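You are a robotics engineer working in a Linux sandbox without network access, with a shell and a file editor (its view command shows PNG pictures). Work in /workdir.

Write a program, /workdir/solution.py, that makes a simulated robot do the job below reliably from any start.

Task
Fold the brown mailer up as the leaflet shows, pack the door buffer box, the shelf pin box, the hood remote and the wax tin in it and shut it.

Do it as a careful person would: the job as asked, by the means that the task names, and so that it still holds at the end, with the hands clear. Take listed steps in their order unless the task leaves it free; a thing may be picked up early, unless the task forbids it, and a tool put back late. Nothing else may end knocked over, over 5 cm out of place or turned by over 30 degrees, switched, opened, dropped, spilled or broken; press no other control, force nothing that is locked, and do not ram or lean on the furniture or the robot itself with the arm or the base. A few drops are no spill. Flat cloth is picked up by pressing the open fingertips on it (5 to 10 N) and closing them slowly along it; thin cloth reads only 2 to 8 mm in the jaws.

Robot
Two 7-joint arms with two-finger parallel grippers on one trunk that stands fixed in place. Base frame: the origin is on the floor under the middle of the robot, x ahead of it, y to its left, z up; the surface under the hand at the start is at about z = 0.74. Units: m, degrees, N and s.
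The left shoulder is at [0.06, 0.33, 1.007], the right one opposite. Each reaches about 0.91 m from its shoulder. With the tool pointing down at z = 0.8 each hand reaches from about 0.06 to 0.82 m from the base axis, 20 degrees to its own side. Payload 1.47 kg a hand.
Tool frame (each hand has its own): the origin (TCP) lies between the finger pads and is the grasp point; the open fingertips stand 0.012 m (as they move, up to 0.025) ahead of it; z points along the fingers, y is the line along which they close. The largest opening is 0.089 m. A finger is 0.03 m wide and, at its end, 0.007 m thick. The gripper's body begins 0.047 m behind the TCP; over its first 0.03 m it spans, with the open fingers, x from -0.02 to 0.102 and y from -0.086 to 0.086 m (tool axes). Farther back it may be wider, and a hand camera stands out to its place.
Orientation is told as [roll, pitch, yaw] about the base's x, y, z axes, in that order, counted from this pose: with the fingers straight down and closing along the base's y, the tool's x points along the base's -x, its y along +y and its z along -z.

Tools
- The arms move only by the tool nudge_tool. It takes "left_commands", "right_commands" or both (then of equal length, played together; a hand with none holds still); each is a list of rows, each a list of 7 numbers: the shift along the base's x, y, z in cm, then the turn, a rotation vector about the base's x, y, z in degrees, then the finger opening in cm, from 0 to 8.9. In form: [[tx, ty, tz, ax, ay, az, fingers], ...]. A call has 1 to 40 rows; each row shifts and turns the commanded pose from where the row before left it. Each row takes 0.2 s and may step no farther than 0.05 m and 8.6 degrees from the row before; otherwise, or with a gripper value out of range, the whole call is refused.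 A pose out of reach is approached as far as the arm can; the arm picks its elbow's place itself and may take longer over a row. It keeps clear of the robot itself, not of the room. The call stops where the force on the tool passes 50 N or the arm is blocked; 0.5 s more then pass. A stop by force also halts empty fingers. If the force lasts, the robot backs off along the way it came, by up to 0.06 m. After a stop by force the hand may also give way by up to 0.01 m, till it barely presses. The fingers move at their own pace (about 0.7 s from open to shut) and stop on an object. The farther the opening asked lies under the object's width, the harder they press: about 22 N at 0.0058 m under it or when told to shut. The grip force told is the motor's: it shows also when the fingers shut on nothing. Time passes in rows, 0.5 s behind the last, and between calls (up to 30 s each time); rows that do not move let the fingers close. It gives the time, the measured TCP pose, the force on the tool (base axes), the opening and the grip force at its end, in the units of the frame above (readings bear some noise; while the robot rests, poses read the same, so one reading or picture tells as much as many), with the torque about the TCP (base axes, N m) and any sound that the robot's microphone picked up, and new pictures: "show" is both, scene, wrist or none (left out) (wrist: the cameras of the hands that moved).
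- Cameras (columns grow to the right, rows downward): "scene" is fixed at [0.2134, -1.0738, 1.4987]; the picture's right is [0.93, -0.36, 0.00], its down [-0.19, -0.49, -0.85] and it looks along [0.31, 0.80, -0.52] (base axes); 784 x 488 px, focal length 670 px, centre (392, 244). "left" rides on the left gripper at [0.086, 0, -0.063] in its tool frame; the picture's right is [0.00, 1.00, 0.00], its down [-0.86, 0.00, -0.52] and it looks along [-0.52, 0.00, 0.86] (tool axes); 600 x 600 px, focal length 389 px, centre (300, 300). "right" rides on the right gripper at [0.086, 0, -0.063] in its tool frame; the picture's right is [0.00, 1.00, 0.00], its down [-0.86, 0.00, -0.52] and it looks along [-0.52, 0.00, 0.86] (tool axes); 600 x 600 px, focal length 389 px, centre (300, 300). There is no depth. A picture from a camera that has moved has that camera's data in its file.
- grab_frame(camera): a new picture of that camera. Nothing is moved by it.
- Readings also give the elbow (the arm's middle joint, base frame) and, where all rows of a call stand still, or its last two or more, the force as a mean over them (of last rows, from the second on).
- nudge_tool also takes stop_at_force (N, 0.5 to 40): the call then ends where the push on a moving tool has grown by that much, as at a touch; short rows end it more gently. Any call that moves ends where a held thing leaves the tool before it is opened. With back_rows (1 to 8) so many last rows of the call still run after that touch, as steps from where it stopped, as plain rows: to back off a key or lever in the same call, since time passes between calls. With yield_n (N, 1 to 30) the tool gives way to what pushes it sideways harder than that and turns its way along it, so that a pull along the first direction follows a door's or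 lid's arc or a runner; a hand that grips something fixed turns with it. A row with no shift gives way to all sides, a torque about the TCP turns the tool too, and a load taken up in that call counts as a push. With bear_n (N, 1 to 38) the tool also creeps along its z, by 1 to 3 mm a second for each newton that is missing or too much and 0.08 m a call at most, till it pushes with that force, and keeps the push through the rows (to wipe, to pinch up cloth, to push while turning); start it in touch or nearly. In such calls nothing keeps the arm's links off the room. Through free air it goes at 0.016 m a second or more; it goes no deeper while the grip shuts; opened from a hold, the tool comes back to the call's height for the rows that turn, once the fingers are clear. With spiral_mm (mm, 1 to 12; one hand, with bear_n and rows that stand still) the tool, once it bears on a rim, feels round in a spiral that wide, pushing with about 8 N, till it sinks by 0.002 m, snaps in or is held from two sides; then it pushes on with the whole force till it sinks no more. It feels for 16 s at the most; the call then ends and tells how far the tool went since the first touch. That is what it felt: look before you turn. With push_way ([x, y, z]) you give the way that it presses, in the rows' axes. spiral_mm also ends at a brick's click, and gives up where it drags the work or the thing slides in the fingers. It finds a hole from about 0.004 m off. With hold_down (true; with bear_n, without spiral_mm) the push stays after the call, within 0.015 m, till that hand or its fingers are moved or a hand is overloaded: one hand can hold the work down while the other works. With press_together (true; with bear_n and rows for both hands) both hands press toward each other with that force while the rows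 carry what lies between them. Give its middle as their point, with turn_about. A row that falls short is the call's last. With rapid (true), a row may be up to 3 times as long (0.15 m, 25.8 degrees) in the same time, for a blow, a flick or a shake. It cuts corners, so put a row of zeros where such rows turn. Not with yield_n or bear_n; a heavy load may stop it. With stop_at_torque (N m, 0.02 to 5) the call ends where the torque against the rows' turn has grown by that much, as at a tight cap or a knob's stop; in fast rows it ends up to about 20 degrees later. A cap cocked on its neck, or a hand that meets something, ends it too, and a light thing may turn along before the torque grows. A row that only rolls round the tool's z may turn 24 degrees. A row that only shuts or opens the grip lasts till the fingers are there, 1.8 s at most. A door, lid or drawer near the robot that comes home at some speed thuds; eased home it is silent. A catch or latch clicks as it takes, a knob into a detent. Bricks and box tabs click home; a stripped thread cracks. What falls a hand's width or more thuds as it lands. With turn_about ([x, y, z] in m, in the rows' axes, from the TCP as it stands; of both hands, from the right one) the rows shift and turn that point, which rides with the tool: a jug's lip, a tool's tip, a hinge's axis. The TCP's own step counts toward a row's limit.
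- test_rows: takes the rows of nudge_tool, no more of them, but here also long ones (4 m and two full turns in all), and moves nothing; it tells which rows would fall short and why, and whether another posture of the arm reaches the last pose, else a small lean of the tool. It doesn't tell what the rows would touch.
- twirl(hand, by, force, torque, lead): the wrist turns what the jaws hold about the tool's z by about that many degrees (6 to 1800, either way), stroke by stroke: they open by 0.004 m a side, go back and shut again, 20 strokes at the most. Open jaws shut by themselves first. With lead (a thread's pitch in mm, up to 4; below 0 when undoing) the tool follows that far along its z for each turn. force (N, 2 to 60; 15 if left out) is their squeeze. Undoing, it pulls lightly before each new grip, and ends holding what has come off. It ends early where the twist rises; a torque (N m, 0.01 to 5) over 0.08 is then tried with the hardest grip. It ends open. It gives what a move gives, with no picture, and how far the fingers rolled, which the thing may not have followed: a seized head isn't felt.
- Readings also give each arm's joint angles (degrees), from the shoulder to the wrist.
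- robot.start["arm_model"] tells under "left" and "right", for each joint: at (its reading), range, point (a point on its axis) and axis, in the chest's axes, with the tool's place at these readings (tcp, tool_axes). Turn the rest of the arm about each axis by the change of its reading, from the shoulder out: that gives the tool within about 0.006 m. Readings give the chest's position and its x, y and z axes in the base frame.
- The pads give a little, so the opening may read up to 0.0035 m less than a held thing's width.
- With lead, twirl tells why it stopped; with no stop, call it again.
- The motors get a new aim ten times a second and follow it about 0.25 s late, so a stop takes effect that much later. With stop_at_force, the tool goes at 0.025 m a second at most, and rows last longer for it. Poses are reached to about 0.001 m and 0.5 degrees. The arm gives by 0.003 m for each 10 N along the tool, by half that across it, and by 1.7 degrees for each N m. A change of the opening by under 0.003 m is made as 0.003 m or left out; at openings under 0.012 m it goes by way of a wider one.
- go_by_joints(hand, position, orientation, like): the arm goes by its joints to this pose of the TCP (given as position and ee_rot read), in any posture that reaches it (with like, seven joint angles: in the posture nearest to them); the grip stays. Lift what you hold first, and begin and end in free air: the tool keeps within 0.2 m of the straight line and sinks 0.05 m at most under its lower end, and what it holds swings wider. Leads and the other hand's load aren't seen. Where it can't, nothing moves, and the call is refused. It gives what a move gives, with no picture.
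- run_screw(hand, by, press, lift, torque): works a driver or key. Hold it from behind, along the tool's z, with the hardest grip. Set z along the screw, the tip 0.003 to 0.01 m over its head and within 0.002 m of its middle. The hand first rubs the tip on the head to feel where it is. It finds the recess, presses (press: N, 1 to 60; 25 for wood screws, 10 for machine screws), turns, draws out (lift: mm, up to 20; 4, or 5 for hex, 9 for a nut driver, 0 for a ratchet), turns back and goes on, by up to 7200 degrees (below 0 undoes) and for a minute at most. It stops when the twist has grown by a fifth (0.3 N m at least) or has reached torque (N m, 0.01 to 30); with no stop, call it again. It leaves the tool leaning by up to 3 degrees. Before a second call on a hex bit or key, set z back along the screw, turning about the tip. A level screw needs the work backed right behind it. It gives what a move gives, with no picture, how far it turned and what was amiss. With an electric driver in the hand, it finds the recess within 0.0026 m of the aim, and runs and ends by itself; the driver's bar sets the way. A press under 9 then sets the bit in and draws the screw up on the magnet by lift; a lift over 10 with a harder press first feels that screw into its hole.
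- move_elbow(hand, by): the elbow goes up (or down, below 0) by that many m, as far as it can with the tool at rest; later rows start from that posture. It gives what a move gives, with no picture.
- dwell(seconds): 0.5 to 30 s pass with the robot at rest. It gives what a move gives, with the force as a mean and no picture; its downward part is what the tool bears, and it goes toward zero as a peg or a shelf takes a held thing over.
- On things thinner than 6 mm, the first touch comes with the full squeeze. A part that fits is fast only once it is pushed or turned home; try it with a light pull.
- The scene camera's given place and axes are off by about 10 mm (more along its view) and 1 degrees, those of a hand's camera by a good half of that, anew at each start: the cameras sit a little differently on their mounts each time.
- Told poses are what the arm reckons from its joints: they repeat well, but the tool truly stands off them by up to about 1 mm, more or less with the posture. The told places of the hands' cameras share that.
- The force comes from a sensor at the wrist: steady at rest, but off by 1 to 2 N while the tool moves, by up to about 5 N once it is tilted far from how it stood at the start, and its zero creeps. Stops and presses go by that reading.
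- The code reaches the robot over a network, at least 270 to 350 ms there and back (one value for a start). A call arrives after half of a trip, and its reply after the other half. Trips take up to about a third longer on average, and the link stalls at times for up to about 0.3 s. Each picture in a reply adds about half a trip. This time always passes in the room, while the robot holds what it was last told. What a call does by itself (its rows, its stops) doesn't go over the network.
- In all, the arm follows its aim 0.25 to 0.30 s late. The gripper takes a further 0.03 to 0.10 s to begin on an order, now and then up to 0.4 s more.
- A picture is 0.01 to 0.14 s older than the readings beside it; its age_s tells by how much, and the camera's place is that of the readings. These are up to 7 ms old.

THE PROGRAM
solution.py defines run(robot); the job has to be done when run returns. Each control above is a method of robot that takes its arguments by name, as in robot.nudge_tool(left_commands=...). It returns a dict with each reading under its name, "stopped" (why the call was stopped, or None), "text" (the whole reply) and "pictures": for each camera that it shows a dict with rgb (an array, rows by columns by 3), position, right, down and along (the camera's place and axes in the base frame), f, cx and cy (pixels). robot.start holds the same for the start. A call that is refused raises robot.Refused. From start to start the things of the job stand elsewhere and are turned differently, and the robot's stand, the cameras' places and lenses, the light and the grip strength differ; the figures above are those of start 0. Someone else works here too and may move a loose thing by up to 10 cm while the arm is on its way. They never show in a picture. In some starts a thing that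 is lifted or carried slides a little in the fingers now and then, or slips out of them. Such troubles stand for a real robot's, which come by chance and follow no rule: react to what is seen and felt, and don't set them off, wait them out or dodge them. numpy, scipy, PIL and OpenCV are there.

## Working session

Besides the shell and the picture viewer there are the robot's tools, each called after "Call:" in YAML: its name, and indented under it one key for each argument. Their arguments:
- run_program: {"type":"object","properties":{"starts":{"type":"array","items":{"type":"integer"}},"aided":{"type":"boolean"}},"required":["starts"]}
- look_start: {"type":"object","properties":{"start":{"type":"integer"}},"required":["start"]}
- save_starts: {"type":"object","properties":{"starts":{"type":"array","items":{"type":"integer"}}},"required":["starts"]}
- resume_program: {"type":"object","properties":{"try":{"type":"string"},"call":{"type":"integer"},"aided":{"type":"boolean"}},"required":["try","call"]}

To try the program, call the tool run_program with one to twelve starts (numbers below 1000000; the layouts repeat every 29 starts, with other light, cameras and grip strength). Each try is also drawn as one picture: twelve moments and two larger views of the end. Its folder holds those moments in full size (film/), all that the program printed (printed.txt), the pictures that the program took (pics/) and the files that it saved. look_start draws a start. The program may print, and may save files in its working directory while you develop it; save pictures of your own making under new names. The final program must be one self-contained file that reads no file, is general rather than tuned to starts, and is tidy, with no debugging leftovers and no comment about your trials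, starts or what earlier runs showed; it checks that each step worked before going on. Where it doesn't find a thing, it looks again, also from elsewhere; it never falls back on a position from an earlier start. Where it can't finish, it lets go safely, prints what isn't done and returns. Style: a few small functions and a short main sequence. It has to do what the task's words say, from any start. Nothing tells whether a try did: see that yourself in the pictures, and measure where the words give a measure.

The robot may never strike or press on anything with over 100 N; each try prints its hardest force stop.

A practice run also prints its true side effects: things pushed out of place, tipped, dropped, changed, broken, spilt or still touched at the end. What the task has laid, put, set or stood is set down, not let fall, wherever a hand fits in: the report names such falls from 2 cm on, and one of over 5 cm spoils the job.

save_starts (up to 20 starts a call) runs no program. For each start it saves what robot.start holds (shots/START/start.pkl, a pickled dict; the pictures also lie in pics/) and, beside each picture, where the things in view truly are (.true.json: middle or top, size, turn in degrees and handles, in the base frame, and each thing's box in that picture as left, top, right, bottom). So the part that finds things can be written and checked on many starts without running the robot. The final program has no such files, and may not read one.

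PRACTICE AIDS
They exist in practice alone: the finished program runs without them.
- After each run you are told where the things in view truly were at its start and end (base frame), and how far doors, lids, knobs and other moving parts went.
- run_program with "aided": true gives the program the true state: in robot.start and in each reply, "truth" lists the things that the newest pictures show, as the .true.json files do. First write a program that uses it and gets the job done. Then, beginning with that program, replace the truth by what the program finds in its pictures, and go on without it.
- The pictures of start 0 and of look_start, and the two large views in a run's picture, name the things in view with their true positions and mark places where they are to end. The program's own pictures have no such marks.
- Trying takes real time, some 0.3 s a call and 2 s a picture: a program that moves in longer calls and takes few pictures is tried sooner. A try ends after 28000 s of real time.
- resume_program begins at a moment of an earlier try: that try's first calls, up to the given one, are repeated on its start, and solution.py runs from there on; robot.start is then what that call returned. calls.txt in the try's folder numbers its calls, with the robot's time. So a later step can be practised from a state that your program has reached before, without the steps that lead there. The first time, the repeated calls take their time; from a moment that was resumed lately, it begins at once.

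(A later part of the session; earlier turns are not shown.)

```bash
cd /workdir; cat src/f_fold.py
```

```text
# ---------------------------------------------------------------- folding the walls

def against(frame, point, side, axes):
    """Shut fingertips beside a point in the card, just touching it from that side."""
    return frame.pose(point + side * (1.5 + 15 * abs(axes[:, 0] @ side) + 7 * abs(axes[:, 1] @ side)), axes)


def come_down(bot, h, pose, height=110):
    """Go over the pose with the fingertips at this height, and down to it."""
    bot.move(h, pose.at_height(height + 25), pose)


def pin_down(bot, h, pose, force=24):
    come_down(bot, h, pose.shifted(15 * UP))
    bot.hold(h, pose, force)


def on_flap(frame, h):
    return frame.pose((0, h * 203, 6), attitude(h * 90, 12, h * 90), 76)


def front_pose(frame, angle, gap=0):
    """The flank of the shut fingers lifts the front wall by its edge, then their tips push on its face."""
    lean = ramp(angle, [20, 120], [5, 14])
    axes = leaning(-90, [-lean, -ramp(angle, [40, 120], [0, 12])])
    crease, along, below = vec(-59 - gap, -48, 1.5), vec(-cos(angle), 0, sin(angle)), vec(-sin(angle), 0, -cos(angle))
    if angle >= 90 - lean:
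        return against(frame, crease + ramp(angle, [78, 130], [49, 46]) * along, below, axes)
    edge = crease + 62 * along + 1.5 * below + (ramp(angle, [0, 4, 20, 45], [0, 1, 1, 0]), 0, 0)
    return frame.pose(edge + axes[:, 2] * ramp(angle, [0, 60], [10, 13]) - 7 * vec(cos(lean), 0, sin(lean)), axes)


def fold_front(bot, scene):
    frame, start = scene.frame, max(scene.folds['front'] - 3, 0)
    park(bot, frame, {LEFT: 0, RIGHT: -90}, width=0)
    pin_down(bot, LEFT, frame.pose((28, -22, 3), attitude(0, 40, 80)))
    first = front_pose(frame, start, 10)
    bot.move(RIGHT, first.shifted(frame.axes @ (0, -80, 0)).at_height(110), first.at_height(90), first)
    bot.move(RIGHT, *[front_pose(frame, a) for a in span(start, 143, 3)], step=4)
    bot.move(RIGHT, *[front_pose(frame, a, 5) for a in span(135, 70, 10)])
    bot.shift(RIGHT, frame.axes @ (-20, -60, 60))
    bot.let_up([LEFT], 60)
    scene.check(any_angle('front', 68))


def pry(bot, frame, h, edge, crease, normal, axes, force, last):
    """Lift a flat panel by the friction of one pad on its cut edge. Tells whether it came along."""
    def pad(angle, bite, low):
        return frame.pose(crease + rot(axis, angle) @ (edge - crease - bite * normal) + low * UP, axes, 60, normal)

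    def push(angle):
        return rot(axis, -angle) @ frame.axes.T @ (bot.force(h) - idle)

    axis = np.cross(edge - crease, UP)
    come_down(bot, h, pad(0, -7, 25), 100)
    idle = bot.force(h)
    low, bite = max(bot.touch(h, pad(0, -7, 0)) - 2, -4.5), 2
    bot.move(h, pad(0, -7, low))
    for _ in range(6):
        low -= push(0)[2] < 2.5
        bot.move(h, pad(0, bite, low), step=1.5)
        missing = force - push(0) @ (normal - 0.6 * UP)
        if missing < 1:
            break
        bite += np.clip(0.8 * missing, 2, 5)
    for angle in range(7, last + 1, 7):
        bite += 0.7 * (angle < 30)
        bot.move(h, *[pad(a, bite, ramp(a, [0, 20], [low, 0.5]))
                      for a in span(angle - 7, angle, 200 / np.linalg.norm(axis))[1:]])
        felt = push(angle) @ normal
        if felt < 1.5:
            break
        bite += np.clip(0.7 * (force - felt), -2, 3)
    bot.move(h, pad(angle - 4, -10, 0), step=6)
    return felt >= 1.5


def back_pose(frame, angle, gap=None):
    """One open finger behind the right wing leads the lid and the back wall over."""
    axes = leaning(-90, [ramp(angle, [15, 35], [8, 0]), -ramp(angle, [60, 130], [20, 8])])
    gap = -ramp(angle, [8, 12, 30, 45], [0, 3, 3, 0]) if gap is None else gap
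    u, z, _ = 167 * level(angle) - ramp(angle, [8, 25], [17, 22]) * level(max(angle, 90))
    return frame.pose((59 + u + gap, -120, 1.5 + z), axes, 76, (1, 0, 0))


def lift_back(bot, scene):
    """Pry the lid off the table by its wing, and push it up as far as the holding hand allows."""
    frame, start = scene.frame, scene.folds['back'] - 2
    park(bot, frame, {LEFT: 90, RIGHT: -108}, width=56)
    pin_down(bot, LEFT, frame.pose((-8, 50, 6), attitude(90, 12, 90), 56))
    if start > 4 or pry(bot, frame, RIGHT, vec(221, -117, 0), vec(59, -117, 0), level(-18),
                        leaning(-108, 6 * level(-18) + 18 * level(-108)), 6, 49):
        start = start if start > 4 else 8
        bot.move(RIGHT, *[back_pose(frame, a, 10) for a in span(start + 27, start, 14)])
        bot.move(RIGHT, back_pose(frame, start, -2), step=6)
        bot.move(RIGHT, *[back_pose(frame, a) for a in span(start + 2, 82, 2)])
        bot.move(RIGHT, *[back_pose(frame, a) for a in span(75, 30, 8)], step=25)
    bot.shift(RIGHT, frame.axes @ (5, -30, 70))
    bot.let_up([LEFT], 60)
    lying = [{**each, 'floor': 0} for each in any_angle('back', 33)]
    tipped_onto_lid = [{'back': angle, 'floor': angle} for angle in (10, 16, 22)]
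    scene.check(lying + tipped_onto_lid, [{'lid': 1}])


def fold_back(bot, scene):
    frame, start = scene.frame, scene.folds['back']
    park(bot, frame, {LEFT: 90, RIGHT: -90}, width=76)
    pin_down(bot, LEFT, on_flap(frame, LEFT))
    first = back_pose(frame, start - 3, 8)
    bot.move(RIGHT, first.shifted(frame.axes @ (0, -60, 70)), first.shifted(50 * UP), first)
    bot.move(RIGHT, *[back_pose(frame, a) for a in span(start, 149, 5)])
    bot.move(RIGHT, *[back_pose(frame, a) for a in span(140, 60, 8)], step=25)
    bot.shift(RIGHT, frame.axes @ (0, -100, 0))
    bot.let_up([LEFT], 60)
    scene.check(any_angle('back', 69), [{'floor': 0}])


def back_ear_pose(frame, s, wall, angle, gap=0):
    """The hand lies low beside the ear, under the wing, and stands up as it comes in."""
    angles, tilt = [20, 45, 70, 90, 115, 140, 165], rot((0, 1, 0), 90 - wall)
    axes = attitude(s * ramp(angle, angles, [0, 30, 60, 85, 90, 90, 90]),
                    ramp(angle, angles, [45, 42, 36, 24, 16, 16, 22]),
                    s * ramp(angle, angles, [90, 112, 120, 125, 150, 180, 180]))
    behind = level(s * angle)
    point = tilt @ (40 * level(s * (angle + 90)) + ramp(angle, [-15, 20, 70], [32, 22, 14]) * UP)
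    return against(frame, point + (59, s * 95, 1.5) + gap * behind, tilt @ behind, axes)


def front_ear_pose(frame, s, wall, angle, gap=0):
    """The upright hand turns with the ear, whose wall first stands up under the push and then leans back."""
    wall = ramp(angle, [0, 25, 70, 100], [wall, 88, 88, 62])
    point = rot((0, 1, 0), wall - 90) @ (ramp(angle, [40, 80, 125, 150], [38, 34, 34, 38]) * level(s * (90 - angle))
                                         + ramp(angle, [80, 100], [56, 18]) * UP)
    u, v, _ = point + (-59, s * 95, 0) + (16.5 + gap) * level(s * (180 - angle))
    return frame.pose((u, v, 25), attitude(-s * angle))


def fold_ears(bot, scene, s):
    frame, folds = scene.frame, scene.folds
    park(bot, frame, {s: 0, -s: -s * 90}, width=0)
    pin_down(bot, -s, on_flap(frame, -s))
    if folds['back ear', s] < 65:
        pose, start = partial(back_ear_pose, frame, s, folds['back']), folds['back ear', s] - 15
        outside = pose(start, 8).shifted(frame.axes @ (10, s * 70, 60))
        bot.move(s, outside.at_height(110), outside, pose(start, 8))
        bot.move(s, *map(pose, [*span(start, 162, 5), *span(150, 70, 8)]))
        bot.shift(s, frame.axes @ (0, s * 40, 60))
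    if folds['front ear', s] < 65:
        pose, start = partial(front_ear_pose, frame, s, folds['front']), folds['front ear', s]
        bot.move(s, bot.aim[s].at_height(110), pose(start, 14).at_height(110), pose(start, 14))
        bot.move(s, *map(pose, [*span(start, 162, 5), *span(150, 70, 8)]))
        bot.shift(s, frame.axes @ (0, s * 20, 90))
    bot.let_up([-s], 60)
    scene.check(any_angle('front', folds['front']), any_angle('back', folds['back']),
                any_angle(('back ear', s), 82), any_angle(('front ear', s), 82))
    if np.linalg.norm(scene.frame.origin - frame.origin) > 10:  # it slid, and a half-folded ear hardly shows
        scene.folds.update({(ear, s): min(scene.folds[ear, s], 20) for ear in ('back ear', 'front ear')})


# ---------------------------------------------------------------- rolling the side walls in

SPRUNG = (48, 45, 61)  # the three creases of a side flap that was rolled in and has come out again


def flap_point(outer, top, inner, along):
    """How far out from the side's crease, and how high, a point on the inner wall's back lies."""
    return (63.1 * level(outer) + 6.7 * level(top) + along * level(inner) + 1.5 * level(inner - 90))[:2] + (0, 1.5)


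def shut_at(frame, s, out, z):
    """Shut fingertips with their inner face this far out from the side's crease."""
    return frame.pose((-8, s * (105.3 + out), z), attitude(180))


def astride(frame, s, out, z, width, lean=0):
    """Open fingers astride the side wall, the inner one this far out from its crease."""
    return frame.pose((-8, s * (98.3 + out), z), attitude(180, lean, s * 90), width, (0, -s, 0))


def raising_pose(frame, s, angle, shut, gap=0):
    """The outer finger's pad, or the shut fingers, wedge the flap up by its end and then push on its back."""
    outer = ramp(angle, [22, 67, 94, 136], [0, 14, 45, 92])
    out, z = flap_point(outer, outer + ramp(angle, [22, 67], [0, 10]), angle, 60.4) - 16.4 * level(max(angle, 77))[:2]
    out += gap + 7 * shut - ramp(angle, [20, 28, 70, 100], [5, 8, 8, 0])
    return frame.pose((-5, s * (98.3 + out), z), attitude(180, 13, s * 90),
                      0 if shut else ramp(angle, [40, 80], [60, 26]), (0, s, 0))


def raise_flap(bot, frame, s, angle):
    """Pry a side flap off the table, unless it is off, and push it over. Tells whether it came along."""
    out, up = level(s * 90), angle > 45
    if angle < 15 and not pry(bot, frame, s, 228.5 * out, 165.5 * out, out, attitude(180, 6, s * 90), 7.5, 63):
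        return False
    start = min(angle, 85) if up else 20
    first = raising_pose(frame, s, start, up, 28 if up else 17)
    bot.move(s, first.at_height(bot.aim[s].at[2] - TABLE), first)
    bot.move(s, *[raising_pose(frame, s, a, up) for a in span(start, 136, 4)], step=8)
    back_over = [astride(frame, s, out, 122, bot.aim[s].width) for out in (20, 105)]
    bot.move(s, *back_over, shut_at(frame, s, 90, 79), step=20)
    return True


def rolling_pose(frame, s, angle):
    out, z = flap_point(90, ramp(angle, [185, 215], [155, 180]), angle, ramp(angle, [185, 215, 245], [37, 44, 55]))
    return astride(frame, s, out, z, 2 - out, ramp(angle, [185, 215], [13, 0]))


def drawing_pose(frame, h, depth, wall, press):
    """Open fingertips on the bevels of two ears, this far from their walls, which stand at this angle."""
    u, z, _ = rot(UP, wall) @ (73.9 - 0.53 * depth, depth, 0)
    tips = (0, h * ramp(wall, [60, 90], [100, 92]), z + 1.5)
    return pressed(h, frame.pose(tips, attitude(h * 90), min(104 + 2 * u, OPEN)), press)


def draw_ears(bot, frame, h, *stations):
    """Bear on two ears and close the fingers. The grip is quicker than the arm, so it is told a row late."""
    top = drawing_pose(frame, h, *stations[0][:2], 0)
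    way = [drawing_pose(frame, h, *each) for a, b in zip(stations, stations[1:])
           for each in np.linspace(a, b, int(np.abs(np.subtract(a, b)).sum() / 2))]
    bot.move(h, bot.aim[h].shifted(25 * UP), top.shifted(20 * UP))
    bot.touch(h, top)
    bot.move(h, way[0], *[pose.opened(before.width) for before, pose in zip(way, way[1:])], way[-1])


def see_walls(bot, h, mailer):
    """The mailer as the hand that holds its ears sees it, and the angles of its front and back walls."""
    views = [bot.view(h)]
    for name in ('front', 'back'):
        mailer = choose_folds(views, mailer, any_angle(name, 87, 80))
    mailer, _ = fit_mailer(views, mailer, ['front', 'back'])
    return mailer, mailer.folds['front'], mailer.folds['back']


def stand_walls_up(bot, scene, h):
    """Draw the front and back walls in by their ears, shifting toward one that lags, and ease off one that
    leans in: a side wall only rolls in between upright ones. Tells whether they are seen to be held so."""
    draw_ears(bot, scene.frame, h, (44, 54, 2), (44, 84, 3))
    (mailer, _, _), shift = see_walls(bot, h, scene.mailer), -0.5
    for _ in range(4):
        draw_ears(bot, Frame(*mailer.frame.world((shift, 0, 0))[:2], mailer.frame.yaw), h,
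                  (33, 66, 3), (38, 88, 4.5), (43, 92, 4.5))
        for _ in range(3):
            mailer, front, back = see_walls(bot, h, mailer)
            if min(front, back) < 84:
                break
            if max(front, back) < 89:
                return True
            ahead, behind = np.maximum(vec(front, back) - 87, 0) * 0.9
            eased = bot.aim[h].shifted(mailer.frame.axes @ ((behind - ahead) / 2, 0, (ahead + behind) / 2.4))
            bot.move(h, eased.opened(eased.width + max(ahead + behind, 3)), step=1.5)
        shift += np.clip((front - back) / 4, -2, 2)
    return False


def iron_top(bot, frame, s):
    """Push the flap upright, crease its top over the ears and open the fingers astride it.
    Tells whether the top came down flat."""
    bot.move(s, shut_at(frame, s, 90, 79))
    bot.move(s, *[shut_at(frame, s, *at) for at in ((-2, 79), (-8, 75), (-14, 70), (-16, 66))], step=5)
    bot.move(s, pressed(s, shut_at(frame, s, -19, 66), 11), step=3)
    flat = frame.local(bot.tip(s))[2] < 67.5
    bot.move(s, shut_at(frame, s, -15, 65), step=6)
    if flat:
        bot.move(s, astride(frame, s, -30, 70, 70), astride(frame, s, -30, 69, 70, 13), step=6, turn=4)
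    return flat


def catch_flap(bot, frame, s):
    """Stand a flap that has been rolled before up again, between the open fingers."""
    above, *way = [frame.pose((-8, s * (98.3 + out), z), attitude(180, 20, s * 90), 80, (0, s, 0))
                   for out, z in ((65, 110), (65, 40), (30, 50), (2, 54))]
    bot.move(s, above)
    return bot.move(s, *way, step=8)


def roll_in(bot, frame, s):
    """Lead the inner wall down, squeeze it to the outer one, draw its tabs into their slots and press them home.
    Tells whether they clicked."""
    bot.move(s, *[rolling_pose(frame, s, a) for a in span(185, 245, 6)], step=6, turn=4)
    bot.move(s, *[astride(frame, s, out, 14.5, width) for out, width in ((-18, 20), (-12, 14), (-3, 0))], step=3)
    thickness, squeezing, heard = bot.grip(s, 0), bot.aim[s], ''
    if thickness < 11:
        bot.move(s, pressed(s, squeezing, 10), step=2)
        heard += bot.reply['text']
        bot.move(s, pressed(s, squeezing, 3), step=3)
    bot.grip(s, thickness + 35)
    bot.shift(s, 112 * UP)
    if thickness < 11:
        bot.grip(s, 0)
        bot.move(s, shut_at(frame, s, -10, 80))
        for pose in (shut_at(frame, s, -10, 67), pressed(s, shut_at(frame, s, -10, 66), 21)):
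            bot.move(s, pose, step=4)
            heard += bot.reply['text']
        bot.let_up([s], 60)
    return 'click' in heard


def flap_angle(scene, s):
    return sum(scene.folds[name, s] for name in ('outer', 'top', 'inner'))


def roll_till_it_clicks(bot, frame, s):
    return roll_in(bot, frame, s) or any(catch_flap(bot, frame, s) and roll_in(bot, frame, s) for _ in range(3))


def fold_side(bot, scene, s):
    """The other hand holds the floor and then the other ears; or, once it is there, the other side wall."""
    frame, folds, second = scene.frame, scene.folds, flap_angle(scene, -s) > 250
    rolled_before, walls = folds['inner', s] > 45, {name: folds[name] for name in ('front', 'back')}
    shapes = [SPRUNG] if rolled_before else [(45, 10, 22), (50, 35, 22), (15, 5, 30), (0, 0, 22), (0, 0, 0)]
    park(bot, frame, {s: 180, -s: -s * 90}, width=30)
    pin_down(bot, -s, frame.pose((-6, -s * 95, 66), attitude(-s * 90)) if second
             else frame.pose((0, -s * 35, 6), attitude(-s * 90, 24, -s * 90), 30))
    if folds['outer', s] > 30 or raise_flap(bot, frame, s, flap_angle(scene, s)):
        if not second:
            bot.let_up([-s], 90)
        if (second or stand_walls_up(bot, scene, -s)) and (catch_flap if rolled_before else iron_top)(bot, frame, s):
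            shapes = [SPRUNG]
            if roll_till_it_clicks(bot, frame, s):
                shapes = [(90, 90, 90)]
                walls = {'front': 90, 'back': 90, ('front ear', s): 89, ('back ear', s): 89}
    bot.let_up([s], 60)
    bot.let_up([-s], 50)
    scene.check([dict(zip((('outer', s), ('top', s), ('inner', s)), shape)) for shape in shapes], [walls])
```

```bash
cd /workdir; cat src/g_pack.py; cat dev/log.py dev/e.py dev/x.py dev/mk2.sh dev/lg.sh dev/tr.sh
```

```text
# ---------------------------------------------------------------- packing

# In the order of packing: where the hand has room to set a thing down, and where it is pushed to from there.
# The places leave the walls free for the lid's wings and tuck flap.
STOWAGE = {'hood remote': (vec(-5, 26, 0), vec(-5, 61, 0)), 'door buffer box': (vec(-5, -25, 0), vec(-5, -55, 0)),
           'shelf pin box': (vec(4, 5, 0), vec(34, 5, 0)), 'wax tin': (vec(-21, 5, 0), vec(-21, 5, 0))}
HINGE = vec(59, 0, 64.5)  # of the lid


def inside(u, v=0):
    """The hand's attitude with its fingertips at this place in the box: leaning clear of the lid and the walls."""
    return leaning(180, [ramp(u, [-5, 4, 35], [0, -5, -18]), ramp(v, [-70, -45, 45, 70], [14, 0, 0, -14])])


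def hold_rim(bot, frame, h):
    """Press on a side wall, one fingertip lying across it."""
    pose = frame.pose((-28, h * 106, 67), attitude(h * 90, 10, h * 90), 36)
    bot.move(h, pose.shifted(frame.axes @ (-20, h * 40, 60)), pose.shifted(15 * UP))
    bot.touch(h, pose)
    bot.shift(h, frame.axes @ (0, -h * 2, -2))
    bot.bear(h, 28)


def lid_point(lid, tuck, along, out=0):
    """A point on the tuck flap (on the lid, where `along` is below 0), `out` off the card's middle."""
    def way(angle):
        return vec(-sin(angle), 0, cos(angle))

    angle = lid + tuck * (along > 0)
    return HINGE + 115 * way(lid) + along * way(angle) + out * way(angle - 90)


def stand_lid_up(bot, scene):
    """Bend a lid that leans over the box back, far enough for it to spring upright."""
    def pose(lid):
        return against(frame, lid_point(lid, 0, -25) + (0, 55, 0), level(180), attitude(180, 30, 155))

    frame, start = scene.frame, scene.folds['lid']
    park(bot, frame, {LEFT: 180, RIGHT: -90}, 160, 0)
    hold_rim(bot, frame, RIGHT)
    clear = pose(start + 16)
    bot.move(LEFT, clear.shifted(frame.axes @ (-20, 120, 0)), clear)
    bot.move(LEFT, pose(0), pose(-9 - 0.8 * start), clear, step=8)
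    bot.shift(LEFT, frame.axes @ (-20, 120, 0))
    bot.let_up([RIGHT], 50)
    scene.check([{'lid': 1}])


def push_home(bot, frame, h, thing):
    """Push the thing along the box's floor with the fingertips, from where it was set down to its place."""
    def behind(at, gap):
        reach, width = (thing.length / 2 + 15, 20) if way[0] else (thing.width / 2 + 12, 0)
        return frame.pose(at - way * (reach + gap) + 8 * UP, inside(spot[0]), width)

    spot, place = STOWAGE[thing.name]
    way = np.sign(place - spot)
    if way.any():
        bot.move(h, behind(spot, 6).shifted(28 * UP))
        if bot.move(h, behind(spot, 6), step=10, stop_at_force=8):
            bot.move(h, behind(place, 0), behind(place, 8), step=8, stop_at_force=8)


def find_packed(bot, scene, h, name, floor):
    """Take the hand up, and see what lies in the box and where this thing is; `floor` tells where it was set down."""
    frame, aim, likely = scene.frame, bot.aim[h], None
    bot.move(h, aim.shifted(frame.axes @ (-5, 0, 45)), aim.shifted(frame.axes @ (-15, 0, 0)).at_height(190))
    if abs(frame.local(aim.at)[1]) < LANE - 30:
        bot.travel({h: [frame.pose((-38, h * 6, 150), attitude(-h * 90), OPEN)]})
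        views = [bot.view(h)]
        scene.check()
        for each, thing in scene.things.items():
            if thing.floor:
                scene.things[each] = search_thing(each, views, around(thing.frame, 60, 3), thing.floor) or thing
        thing = search_thing(name, views, around(scene.frame, 120, 3), floor or 3, 0.35)
        likely = thing if thing and scene.in_box(thing) else None
    if likely and floor:
        scene.things[name] = likely
    else:
        scene.search(name, likely)


def set_in(bot, frame, h, goal):
    """Carry what the hand holds round the lid and over the wall, and lower it to the goal; where that fails,
    stand it on the table again. Tells whether it stands in the box."""
    lifted, high = bot.aim[h].shifted(32 * UP), goal.at[2] - TABLE + 76
    beside = [lifted._replace(at=frame.world((u, h * LANE, lifted.at[2] - TABLE)), axes=axes)
              for u, axes in ((frame.local(lifted.at)[0], lifted.axes), (-10, goal.axes))]
    over = [beside[1].at_height(high), goal.shifted(frame.axes @ (-10, 0, 76)), goal.at_height(high)]
    if bot.move(h, lifted) and bot.travel({h: beside}) and bot.move(h, *over) and holds(bot, h):
        if lower(bot, h, goal) < 22:
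            return True
    if holds(bot, h):
        bot.move(h, bot.aim[h].at_height(high), over[0], beside[1])
        lower(bot, h, beside[1].shifted(-32 * UP))
    return False


def carry_in(bot, scene, name):
    """Beside the pin box's ends there is no room for fingers: they stop over its neighbours and let it slide out."""
    frame, spot, no_room = scene.frame, STOWAGE[name][0], name == 'shelf pin box'
    height = 6 if abs(spot[1]) < 10 else 3
    h, thing = pick(bot, scene, name, height)
    if reach_of(h, thing.frame.origin) > FAR:
        return put_aside(bot, scene, h, thing, work_zone(frame, frame))
    goal = frame.pose(spot + (26 if no_room else height + 3) * UP, inside(spot[0]), thing.width)
    taken = any(each.floor and np.linalg.norm(frame.local(each.frame.origin) - spot) < 35
                for each in scene.things.values())
    floor = set_in(bot, frame, h, goal.opened(bot.aim[h].width)) * (20 if taken else 3)
    bot.grip(h, thing.width + 5)
    if floor == 3:
        bot.shift(h, (13 if no_room else 30) * UP)
        push_home(bot, frame, h, thing)
    find_packed(bot, scene, h, name, floor)


def put_right(bot, scene, name):
    """Slide a thing that lies at the wrong place in the box to its own."""
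    frame, thing, place = scene.frame, scene.things[name], STOWAGE[name][1]
    park(bot, frame, {RIGHT: 180}, 160, 0)
    slide(bot, RIGHT, thing, frame.world(place) - thing.frame.origin,
          [frame.axes @ inside(u, v) for u, v, _ in (frame.local(thing.frame.origin), place)])
    find_packed(bot, scene, RIGHT, name, 3)


def pack(bot, scene, name):
    until(lambda: scene.things[name].floor, partial(carry_in, bot, scene, name), f'packing the {name}', 6)
    for _ in range(3):
        astray = [each for each, thing in scene.things.items() if thing.floor == 3
                  and np.any(abs(scene.frame.local(thing.frame.origin) - STOWAGE[each][1]) > (9, 5.5, 1))]
        if astray:
            put_right(bot, scene, astray[0])


# ---------------------------------------------------------------- shutting the lid

def wing_pose(frame, s, angle, gap=0):
    angles, tilt = [0, 90, 130, 165], rot((0, 1, 0), ramp(angle, [0, 15, 90, 160], [0, -8, 0, 7]))
    axes = leaning(180, [ramp(angle, angles, [0, 0, -8, -18]), s * ramp(angle, angles, [24, 25, 22, 8])])
    behind = tilt @ level(s * angle)
    point = tilt @ (55 * UP + 40 * level(s * (angle + 90))) + HINGE + (0, s * 86.5, 0)
    return against(frame, point + gap * behind, behind, axes)


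def fold_wing(bot, scene, s):
    frame, start = scene.frame, scene.folds['wing', s]
    park(bot, frame, {s: 180, -s: -s * 90}, width=0)
    hold_rim(bot, frame, -s)
    first = wing_pose(frame, s, start, 14)
    bot.move(s, first.shifted(frame.axes @ (-60, s * 90, 30)), first.shifted(frame.axes @ (5, s * 70, 15)), first)
    bot.move(s, *[wing_pose(frame, s, a) for a in span(start, 163, 5)], step=12)
    bot.move(s, *[wing_pose(frame, s, a) for a in span(155, 70, 8)])
    bot.shift(s, frame.axes @ (-20, s * 60, 20))
    bot.let_up([-s], 50)
    scene.check(any_angle(('wing', s), 86, 130))


def fork_pose(frame, angle, width=6, up=0):
    return frame.pose(lid_point(0, angle, 26 + up) + (0, 60, 0), rot((0, 1, 0), -angle) @ attitude(-90, 4, 90), width)


def crease_tuck(bot, scene):
    """Take the tuck flap between the fingers and twist it over."""
    frame, start = scene.frame, scene.folds['tuck']
    park(bot, frame, {LEFT: -90, RIGHT: -90}, width=24)
    hold_rim(bot, frame, RIGHT)
    bot.move(LEFT, bot.aim[LEFT].at_height(290), fork_pose(frame, start, 24, 45), fork_pose(frame, start, 24))
    bot.grip(LEFT, 6)
    bot.move(LEFT, *[fork_pose(frame, a) for a in (*span(start, 105, 5), *span(100, 55, 6))])
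    bot.move(LEFT, fork_pose(frame, 55, 20), fork_pose(frame, 55, 20, 55))
    bot.move(LEFT, frame.pose((-40, 120, 275), attitude(-90), 20))
    bot.let_up([RIGHT], 50)
    scene.check(any_angle('tuck', 56))


def between(frame, front, back):
    """The left hand's two fingertips at these points."""
    apart = back - front
    return frame.pose((front + back) / 2 + (0, 45, 0), attitude(90, azimuth_of(apart[::2]), 180), np.linalg.norm(apart))


def bending_pose(frame, lid, tuck, back_off=0):
    """One finger behind the lid, the other drawing the tuck flap toward it."""
    front = lid_point(0, tuck, ramp(tuck, [80, 100], [36, 41]), ramp(tuck, [55, 90], [5, 1.5])) + back_off * UP
    return between(frame, *[HINGE + rot((0, 1, 0), -lid) @ (each - HINGE) for each in (front, vec(63, 0, front[2]))])


def leading_pose(frame, lid):
    tuck, on_tuck, on_lid = (ramp(lid, [0, 30, 60, 68, 74], each) for each in (
        [117, 117, 116, 114, 113], [41, 37, 35, 32, 28], [18, 35, 44, 46, 46]))
    return between(frame, lid_point(lid, tuck, on_tuck, 1.5), lid_point(lid, 0, -on_lid, 1.5))


def pushing_pose(frame, lid):
    back = lid_point(lid, 0, -46, 1.5)
    return between(frame, back - (68, 0, 0), back)


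def check_lid(bot, scene):
    """A lid that is nearly shut is measured from behind, where its front edge shows against the table."""
    scene.check(any_angle('lid', 90), [{'tuck': 90}, {'tuck': 60}])
    if scene.folds['lid'] > 70:
        bot.travel({RIGHT: [scene.frame.pose((50, 0, 160), attitude(0), OPEN)]})
        mailer = Mailer(scene.frame, {**scene.folds, 'lid': 85, ('wing', LEFT): 90, ('wing', RIGHT): 90})
        scene.mailer, _ = fit_mailer([bot.view(RIGHT)], mailer, ['lid'])
        park(bot, scene.frame, {RIGHT: -90}, 250)


def shut_lid(bot, scene):
    """Lead the lid down with its tuck flap drawn in, let the flap go behind the front wall and press the lid home."""
    frame, start = scene.frame, scene.folds['lid']
    park(bot, frame, {LEFT: 90, RIGHT: -90})
    hold_rim(bot, frame, RIGHT)
    bot.move(LEFT, bot.aim[LEFT].at_height(290), *[bending_pose(frame, start, 55, gap) for gap in (45, 25)])
    bot.move(LEFT, *[bending_pose(frame, start, a) for a in span(55, 117, 5)], step=10)
    bot.move(LEFT, *[leading_pose(frame, a) for a in span(start, 74, 3)], step=8, turn=4)
    bot.move(LEFT, pushing_pose(frame, 74), step=5, turn=4)
    bot.move(LEFT, *[pushing_pose(frame, a) for a in span(74, 90, 3)])
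    for _ in range(2):
        bot.shift(LEFT, (64 - frame.local(bot.tip(LEFT))[2]) * UP, step=2, stop_at_force=12)
    bot.move(LEFT, bot.aim[LEFT].shifted(10 * UP), bot.aim[LEFT].shifted(70 * UP), step=10)
    bot.let_up([RIGHT], 50)
    check_lid(bot, scene)


# ---------------------------------------------------------------- the job

def the_steps(bot, scene):
    """In the leaflet's order: what is to be done, how it is seen to be done, and how it is done."""
    def bent(angle, *names):
        return lambda: all(scene.folds[name] > angle for name in names)

    def with_room(action, *side):
        return lambda: (clear_away(bot, scene, scene.frame), action(bot, scene, *side))

    yield 'bringing the blank to the edge', partial(in_place, scene), partial(drag, bot, scene), 9
    yield 'folding the front wall', bent(55, 'front'), with_room(fold_front), 3
    yield 'lifting the lid', bent(22, 'back'), with_room(lift_back), 4
    yield 'folding the back wall', bent(55, 'back'), with_room(fold_back), 3
    for s in (RIGHT, LEFT):
        yield f'folding the {NAME[s]} ears', bent(62, ('back ear', s), ('front ear', s)), with_room(fold_ears, s), 3
    for s in (RIGHT, LEFT):
        yield f'rolling the {NAME[s]} wall in', lambda s=s: flap_angle(scene, s) > 250, with_room(fold_side, s), 4
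    yield 'standing the lid upright', lambda: scene.folds['lid'] < 4, partial(stand_lid_up, bot, scene), 3
    for name in STOWAGE:
        yield f'packing the {name}', lambda name=name: scene.things[name].floor, partial(pack, bot, scene, name), 2
    for s in (RIGHT, LEFT):
        yield f'folding the {NAME[s]} wing', bent(66, ('wing', s)), partial(fold_wing, bot, scene, s), 3
    yield 'creasing the tuck flap', bent(40, 'tuck'), partial(crease_tuck, bot, scene), 3
    yield 'shutting the lid', bent(85, 'lid'), partial(shut_lid, bot, scene), 3


def let_go(bot):
    """Set down whatever a hand holds, and take both hands up."""
    for h in BOTH:
        if bot.aim[h].width and holds(bot, h):
            lower(bot, h, bot.aim[h].at_height(28))
            bot.grip(h, bot.pose(h).width + 8)
    bot.let_up(BOTH, 80)


def run(robot):
    bot, steps = Bot(robot), [('the whole job',)]
    try:
        steps = list(the_steps(bot, Scene(bot)))
        while steps:
            what, done, action, tries = steps[0]
            until(done, action, what, tries)
            steps.pop(0)
        print('The mailer is folded, packed and shut.')
    except (Failed, robot.Refused) as trouble:
        print(f'Stopped: {trouble}. Not done:', ', '.join(step[0] for step in steps))
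        let_go(bot)


# ======== dev layer
import pickle, time, traceback
np.set_printoptions(precision=1, suppress=True, linewidth=200)
Frame.__repr__ = lambda s: f'F({s.x:.1f},{s.y:.1f},{s.yaw:.1f})'
TR = {}; TRUTHS={}
import builtins
LOG=open('log.txt','w')
def print(*a,**k): builtins.print(*a,**{**k,'file':LOG},flush=True)
def resumed(bot,run):
    d=pickle.load(open(f'/workdir/runs/{run}/scene.pkl','rb')); sc=Scene.__new__(Scene); sc.bot=bot
    for h in BOTH: bot.cameras[h].error,bot.cameras[h].gain=d['cams'][h]
    sc.edge=Frame(d['edge'][0],0,d['edge'][1]); sh=DESK.points.shape[:2]; sc.table=np.unpackbits(d['table'])[:sh[0]*sh[1]].reshape(sh)>0
    for c in ('scene','left','right'): bot.robot.grab_frame(camera=c)
    F,A=truth_mailer(); sc.mailer=Mailer(F,{k:v for k,v in A.items() if abs(v)>2}); sc.goal=work_place(sc); sc.things={}
    for n in KINDS:
        t=TR.get(n)
        if t: c=np.array(t['centre'])*1000; sc.things[n]=Thing(n,Frame(c[0],c[1],t['yaw']+90*(n in('hood remote','shelf pin box'))),3*(abs(F.local(c))[:2]<(59,95)).all())
    SC.append(sc); report(0,sc); return sc
def guarded(f):
    try: f()
    except Exception as e: print('FAILED',repr(e),[f'{f.name}:{f.lineno}' for f in traceback.extract_tb(e.__traceback__) if f.name not in ('g','<lambda>','until')]); builtins.print('FAILED')
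def short(k): return (''.join(w[0] for w in k[0].split())+k[0][1]*(k[0] in('top','wing'))+'RxL'[k[1]+1]) if isinstance(k,tuple) else k[0]
def tkey(n):
    w=n.split(); s={'left':1,'right':-1}.get(w[0])
    if s is None: return w[0]
    return ({'front':'front ear','back':'back ear','outer':'outer','inner':'inner','wall':'top','lid':'wing'}[w[1]],s)
def truth_mailer():
    T=TR
    if 'brown mailer' not in T: return None
    m=T['brown mailer']; F=Frame(m['centre'][0]*1000,m['centre'][1]*1000,wrap(m['yaw']+90))
    if 'left outer wall' in T and 'right outer wall' in T:
        d=np.array(T['left outer wall']['pivot'])-np.array(T['right outer wall']['pivot']); F=Frame(F.x,F.y,wrap(azimuth_of(d)-90))
    a={tkey(k):t['now'] for k,t in T.items() if 'now' in t}
    for k,t in T.items():
        if k.endswith(' ear') and k.split()[1] not in a:
            ax=np.array(t['axis']); ax=ax*np.sign(ax[2]+1e-9); a[k.split()[1]]=np.degrees(np.arctan2(ax[2],(F.axes.T@ax)[0]*(1 if 'back' in k else -1))) if ax[2]>.1 else 0
    return F,a
def within(n):
    import inspect
    return any(f.function==n for f in inspect.stack(0)[:9])
class Spy:
    def __init__(s,r): s.r=r; s.start=r.start; s.Refused=r.Refused; s.n=0
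    def __getattr__(s,k):
        def call(**kw):
            rep=getattr(s.r,k)(**kw); s.n+=1
            if k=='grab_frame' and rep.get('truth'):
                tr=rep['truth']; tr=tr['things'] if isinstance(tr,dict) else tr
                TR.update({t['name'].replace('brown mailer ',''):t for t in tr})
                TRUTHS[s.n]=(kw['camera'],tr,list(rep['pictures'][kw['camera']]['position'])); pickle.dump(TRUTHS,open('truths.pkl','wb'))
            for l in rep['text'].split('\n'):
                if k!='grab_frame' and not within('let_up') and l and not l.startswith(('t:','left_','right_','chest','pictures')) and 'joints allow' not in l and 'changed by as much' not in l and not ('stop_at_force' in kw and 'grown' in l) and not l.startswith(QUIET): print(f'  >{s.n}',l[:150])
            if k!='grab_frame': trace(s.n,k,kw,rep)
            return rep
        return call
TRACE=open('trace.txt','w'); SC=[]
def trace(n,k,kw,rep):
    import inspect
    F=SC[0].frame if SC else BASE; b=Bot.__new__(Bot); b.reply=rep
    names=[f.function for f in inspect.stack(0)[2:9] if f.function not in ('move','move_both','shift','g','<lambda>','until','do_job','f','with_room','guarded','run','<module>')][:2]
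    o=f'{n} t{rep["t"]:.0f} '+'<'.join(names)+' '+(rep['stopped'] or '')[:12]
    for h in BOTH:
        mv=NAME[h]+'_commands' in kw or kw.get('hand')==NAME[h]
        if mv or np.linalg.norm(b.force(h))>2: o+=f" |{NAME[h][0].upper() if mv else NAME[h][0]} {F.local(b.tip(h))} F{F.axes.T@b.force(h)} w{b.pose(h).width:.0f}"+(f" q{b.read(h,'joint angles').round().astype(int)}" if mv else '')
    tr=rep.get('truth')
    if tr:
        tr=tr['things'] if isinstance(tr,dict) else tr; keepTR=dict(TR); TR.clear(); TR.update({t['name'].replace('brown mailer ',''):t for t in tr})
        t=truth_mailer(); TR.clear(); TR.update(keepTR)
        if t: o+=f' T{F.local(t[0].origin)[:2]} {wrap(t[0].yaw-F.yaw):.1f} '+' '.join(f'{short(k)}={v:.0f}' for k,v in t[1].items() if abs(v)>2)
    TRACE.write(' '.join(o.split()).replace('[ ','[').replace(' ]',']')+'\n'); TRACE.flush()
QUIET=('hardest press','stops so far')
NOISE='let_up'
def hook(owner,name,after=None,before=None):
    f=getattr(owner,name) if owner else globals()[name]
    def g(*a,**k):
        if before: before(*a)
        r=f(*a,**k)
        if after: after(r,*a)
        return r
    setattr(owner,name,g) if owner else globals().__setitem__(name,g)
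def report(seen,sc,*a):
    t=truth_mailer(); f=sc.frame
    if t:
        F,A=t; o=f'err{vec(f.x-F.x,f.y-F.y,wrap(f.yaw-F.yaw))} '+' '.join(f"{short(k)}={v:.0f}/{A.get(k,-99):.0f}" for k,v in sc.folds.items() if abs(v)>.5 or abs(A.get(k,0))>2)
    else: o=' '.join(f"{short(k)}={v:.0f}" for k,v in sc.folds.items() if abs(v)>.5)
    print(f'#{sc.bot.robot.n} {f} {seen or 0:.2f} {o}')
def keep(sc):
    pickle.dump(dict(cams={h:(c.error,c.gain) for h,c in sc.bot.cameras.items()},edge=(sc.edge.x,sc.edge.yaw),table=np.packbits(sc.table)),open('scene.pkl','wb'))
hook(Scene,'check',report,lambda *a:[TR.pop(k) for k in list(TR) if k not in KINDS])
hook(Scene,'__init__',lambda r,sc,b:(SC.append(sc),report(0,sc),print('edge',sc.edge),keep(sc)))
def thing_seen(r,name,views,chart,*a):
    t=TR.get(name)
    if r is None: print('  not seen',name,t and t['centre'])
    elif t:
        e=vec(r.frame.x-t['centre'][0]*1000,r.frame.y-t['centre'][1]*1000,wrap(2*(r.frame.yaw-t['yaw']-90*(name in('hood remote','shelf pin box'))))/2*(name!='wax tin'))
        if abs(e).max()>3.5: print('  thing off',name,r.frame,e,len(views))
hook(None,'search_thing',thing_seen)
def is_short(r,b,h):
    if r and not within('let_up'): print(f'  SHORT {b.robot.n}',NAME[h],b.pose(h).at-b.aim[h].at,turn_of(b.pose(h).axes@b.aim[h].axes.T),b.force(h),b.read(h,'joint angles').round())
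hook(Bot,'fell_short',is_short)
hook(None,'free_spot',lambda r,sc,h,t,z:print(f'#{sc.bot.robot.n} aside',t.name,t.frame,r[:2]))
def rep(bot,F,tag='',hands=BOTH,q=False):
    print(f'  {bot.robot.n}',tag,*[f"|{NAME[h][0]} {F.local(bot.tip(h))} F{F.axes.T@bot.force(h)} w{bot.pose(h).width:.0f}"+(f" q{bot.read(h,'joint angles').round().astype(int)}" if q else '') for h in hands])
for _n in ('drag','fold_front','lift_back','fold_back','fold_ears','fold_side','stand_lid_up','carry_in','put_right','pull_out','fold_wing','crease_tuck','shut_lid'):
    hook(None,_n,None,lambda b,sc,*a,_n=_n:print(f'== {b.robot.n} {_n}',*[x for x in a if not isinstance(x,Thing)],f't={b.reply.get("t",0):.0f}'))
hook(None,'pry',lambda r,b,*a:r or print('  pry failed',b.robot.n))
hook(None,'fit_mailer',lambda r,v,m,l=(),*a:list(l)==['front','back'] and len(v)==1 and print('  walls',*['%.0f/%.0f'%(r[0].folds[k],truth_mailer()[1].get(k,-99)) for k in l],SC[0].frame.local(r[0].frame.origin)[:2]))
hook(None,'iron_top',lambda r,b,*a:r or print('  iron failed'))
hook(None,'roll_in',lambda r,b,*a:print('  roll_in',r))
hook(None,'lower',lambda r,b,*a:abs(r)>2.5 and print('  lowered',round(r,1)))
def box_seen(r,b,sc,h,name,*a):
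    r=sc.things[name]; t=TR.get(name); print('  in box',name,r.floor,sc.frame.local(r.frame.origin)[:2],t and (sc.frame.local(np.array(t['centre'])*1000),t['yaw'],t['tilt']))
hook(None,'find_packed',box_seen)
def boxed(sc):
    sc.mailer.folds.update({'front':90,'back':90,**{(n,s):89 for n in ('front ear','back ear','outer','top','inner') for s in BOTH}}); return sc
hook(None,'check_lid',lambda r,b,sc:report(0,sc))
def do_job(bot,scene):
    for what,done,action,tries in the_steps(bot,scene): until(done,action,what,tries)
hook(None,'draw_apart',None,lambda b,sc,h,t:print(f'== {b.robot.n} draw_apart',t.name,t.frame))
def run(robot):
    bot=Bot(Spy(robot))
    def f():
        do_job(bot,Scene(bot)); builtins.print('DONE')
    guarded(f)
def run(robot):
    bot=Bot(Spy(robot))
    def f():
        scene=boxed(resumed(bot,'081_start603')); scene.check()
        for what,done,action,tries in the_steps(bot,scene):
            if 'packing' in what or 'wing' in what or 'tuck' in what or 'shutting' in what: until(done,action,what,tries)
    guarded(f)
#!/bin/bash
cd /workdir; cat src/*.py "$@" > solution.py; python3 -c "import ast;ast.parse(open('solution.py').read())"
#!/bin/bash
# lg.sh run [regex of folds to hide]
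sed -E "s/ (${2:-XX})=[-0-9]+\/[-0-9]+//g; s/\/-99//g; s/the commanded pose is now the measured one//; s/  +/ /g" /workdir/runs/$1/log.txt | cut -c1-190
#!/bin/bash
# tr.sh run from to [q]
awk -v a=$2 -v b=$3 '$1>=a && $1<=b' /workdir/runs/$1/trace.txt | if [ -z "$4" ]; then sed 's/ q\[[^]]*\]//g'; else cat; fi | sed -E 's/ t[0-9]+ / /; s/stopped in r/STOP/; s/<[a-z_]*//; s/\.[0-9]*//g' | sed -E "s/ (${5:-XX})=-?[0-9]+//g" | cut -c1-210
```

```bash
cd /workdir; dev/lg.sh 084_start617 'feL|beL'; echo ------; dev/lg.sh 084_start622
```

```text
#13 F(509.7,35.8,-8.9) 0.00 err[-0.3 0.8 -0.1] 
edge F(388.1,0.0,0.1)
== 13 drag t=18
#20 aside door buffer box F(774.0,-164.0,94.0) [ 710. -316.]
#36 aside shelf pin box F(488.0,358.0,14.0) [488. 419.]
#52 aside wax tin F(702.0,195.0,0.0) [701. 230.]
#72 F(492.0,37.0,-1.6) 0.77 err[0. 1. 0.1] 
== 72 drag t=136
#83 F(487.0,36.9,-0.6) 0.76 err[-0. 0.9 -0. ] 
== 83 fold_front t=155
#98 F(489.2,36.7,0.2) 0.93 err[0.2 0.7 0.2] f=66/68
== 98 lift_back t=196
#127 F(487.6,36.8,-0.8) 0.90 err[-0.4 -0.2 0.2] f=66/68 b=29/30 l=2
== 127 fold_back t=259
#141 F(486.5,36.9,-1.0) 0.91 err[ 0.5 -0.1 -0. ] f=66/68 b=65/66 l=5
== 141 fold_ears -1 t=289
#160 F(486.5,38.2,-1.1) 0.85 err[ 0.5 1.2 -0.1] f=55/59 b=56/57 feR=82/79 beR=78/78
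== 160 fold_ears 1 t=349
#178 F(486.1,37.2,-1.1) 0.87 err[ 0.1 0.2 -0.1] f=55/59 b=56/56 l=-3 feR=82/79 beR=78/78
== 178 fold_side -1 t=408
 walls 87/87 82/56 [0.6 3.1]
 walls 90/91 87/56 [1.1 2.7]
 walls 89/90 87/56 [1. 2.8]
 >227 heard: click, click
 roll_in False
 roll_in False
 roll_in False
 roll_in False
#288 F(486.7,38.8,-0.0) 0.54 err[ 0.7 1.8 -0. ] f=91/91 b=56/89 l=-3 feR=84 beR=78/90 oR=53/90 toR=42/90 iR=58
== 288 fold_side -1 t=653
 walls 87/91 62/88 [ 0.2 -0.4]
 walls 87/91 -0/88 [ 3.7 -3.8]
 walls 87/91 0/88 [ 3.9 -3.3]
 walls 87/91 -0/88 [ 3.8 -2.6]
 walls 87/91 0/89 [ 3.8 -2.6]
#327 F(545.2,52.2,5.7) 0.81 err[ 0.2 1.2 -0.3] f=92/91 b=88/88 l=5 feR=86/90 beR=82 oR=52 toR=45/90 iR=61
#334 aside hood remote F(636.0,-236.0,134.0) [ 512. -307.]
#350 aside wax tin F(702.3,230.7,0.0) [707. 290.]
== 359 fold_side -1 t=801
 walls 87/91 72/88 [0.5 0.7]
 walls 87/91 0/89 [ 0.4 -3.2]
 >380 stopped in row 18 (left hand): the held thing left the tool; 
 walls 87/91 0/89 [ 4.1 -3.3]
 walls 87/91 -0/89 [ 4.1 -1.2]
 walls 87/91 0/89 [ 4.2 -0.9]
#398 F(623.0,69.0,16.9) 0.86 err[ 0. 1. -0.1] f=91/91 b=90/89 l=1 feR=85/90 beR=85 oR=55 toR=45/90 iR=61
== 398 pull_out 1 t=895
 not seen hood remote [0.513, -0.307, 0.748]
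 not seen wax tin [0.684, 0.363, 0.749]
#416 F(622.4,69.0,16.7) 0.87 err[-0.6 1. -0.3] f=91/91 b=90/89 l=2 feR=85/90 beR=85 oR=55/90 toR=49/90 iR=65/90
#423 aside wax tin F(685.0,363.0,0.0) [686. 362.]
== 432 fold_side -1 t=978
 walls 87/91 72/89 [-2.4 -2.8]
 walls 87/91 64/89 [-2. -2.]
 walls 87/91 40/89 [ 8.8 -4.3]
 walls 87/91 -0/89 [ 9.7 -4.2]
 walls 87/91 0/89 [ 6.4 -8.5]
#471 F(715.9,79.1,37.8) 0.85 err[0.9 1.1 0.8] f=91/91 b=88/89 l=2/2 feR=85/90 beR=84 oR=50 toR=49/90 iR=65
FAILED Failed('rolling the right wall in did not work') ['guarded:1711', 'f:1813', 'do_job:1808']
------
#13 F(583.8,-102.5,27.0) 0.00 err[-0.2 0.5 0. ] 
edge F(435.9,0.0,0.2)
== 13 drag t=24
#20 aside shelf pin box F(569.0,192.0,18.0) [602. 230.]
#40 F(520.1,-62.3,3.9) 0.76 err[0.1 0.7 0.1] 
== 40 drag t=95
#51 F(513.7,-59.9,1.2) 0.76 err[ 0.7 0.1 -0. ] 
== 51 fold_front t=116
 SHORT 64 left [-3. -1.7 -4.5] [-0.9 0.4 0.1] [0. 0.1 0. ] [ 25. 2. -9. 112. 1. 67. 106.]
#66 F(517.7,-59.3,2.3) 0.85 err[0.7 0.7 0.2] f=14/8
== 66 fold_front t=158
#81 F(520.7,-59.4,3.0) 0.84 err[0.7 0.6 0.1] f=15/8
== 81 fold_front t=200
 SHORT 94 left [-2.8 -2.1 -4.1] [-0.7 0.2 0.3] [ 0. -0.2 0.1] [ 35. 3. -20. 110. 2. 67. 105.]
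#96 F(524.1,-59.0,4.2) 0.85 err[0.1 1. 0.1] f=15/8
FAILED Failed('folding the front wall did not work') ['guarded:1711', 'f:1813', 'do_job:1808']
```

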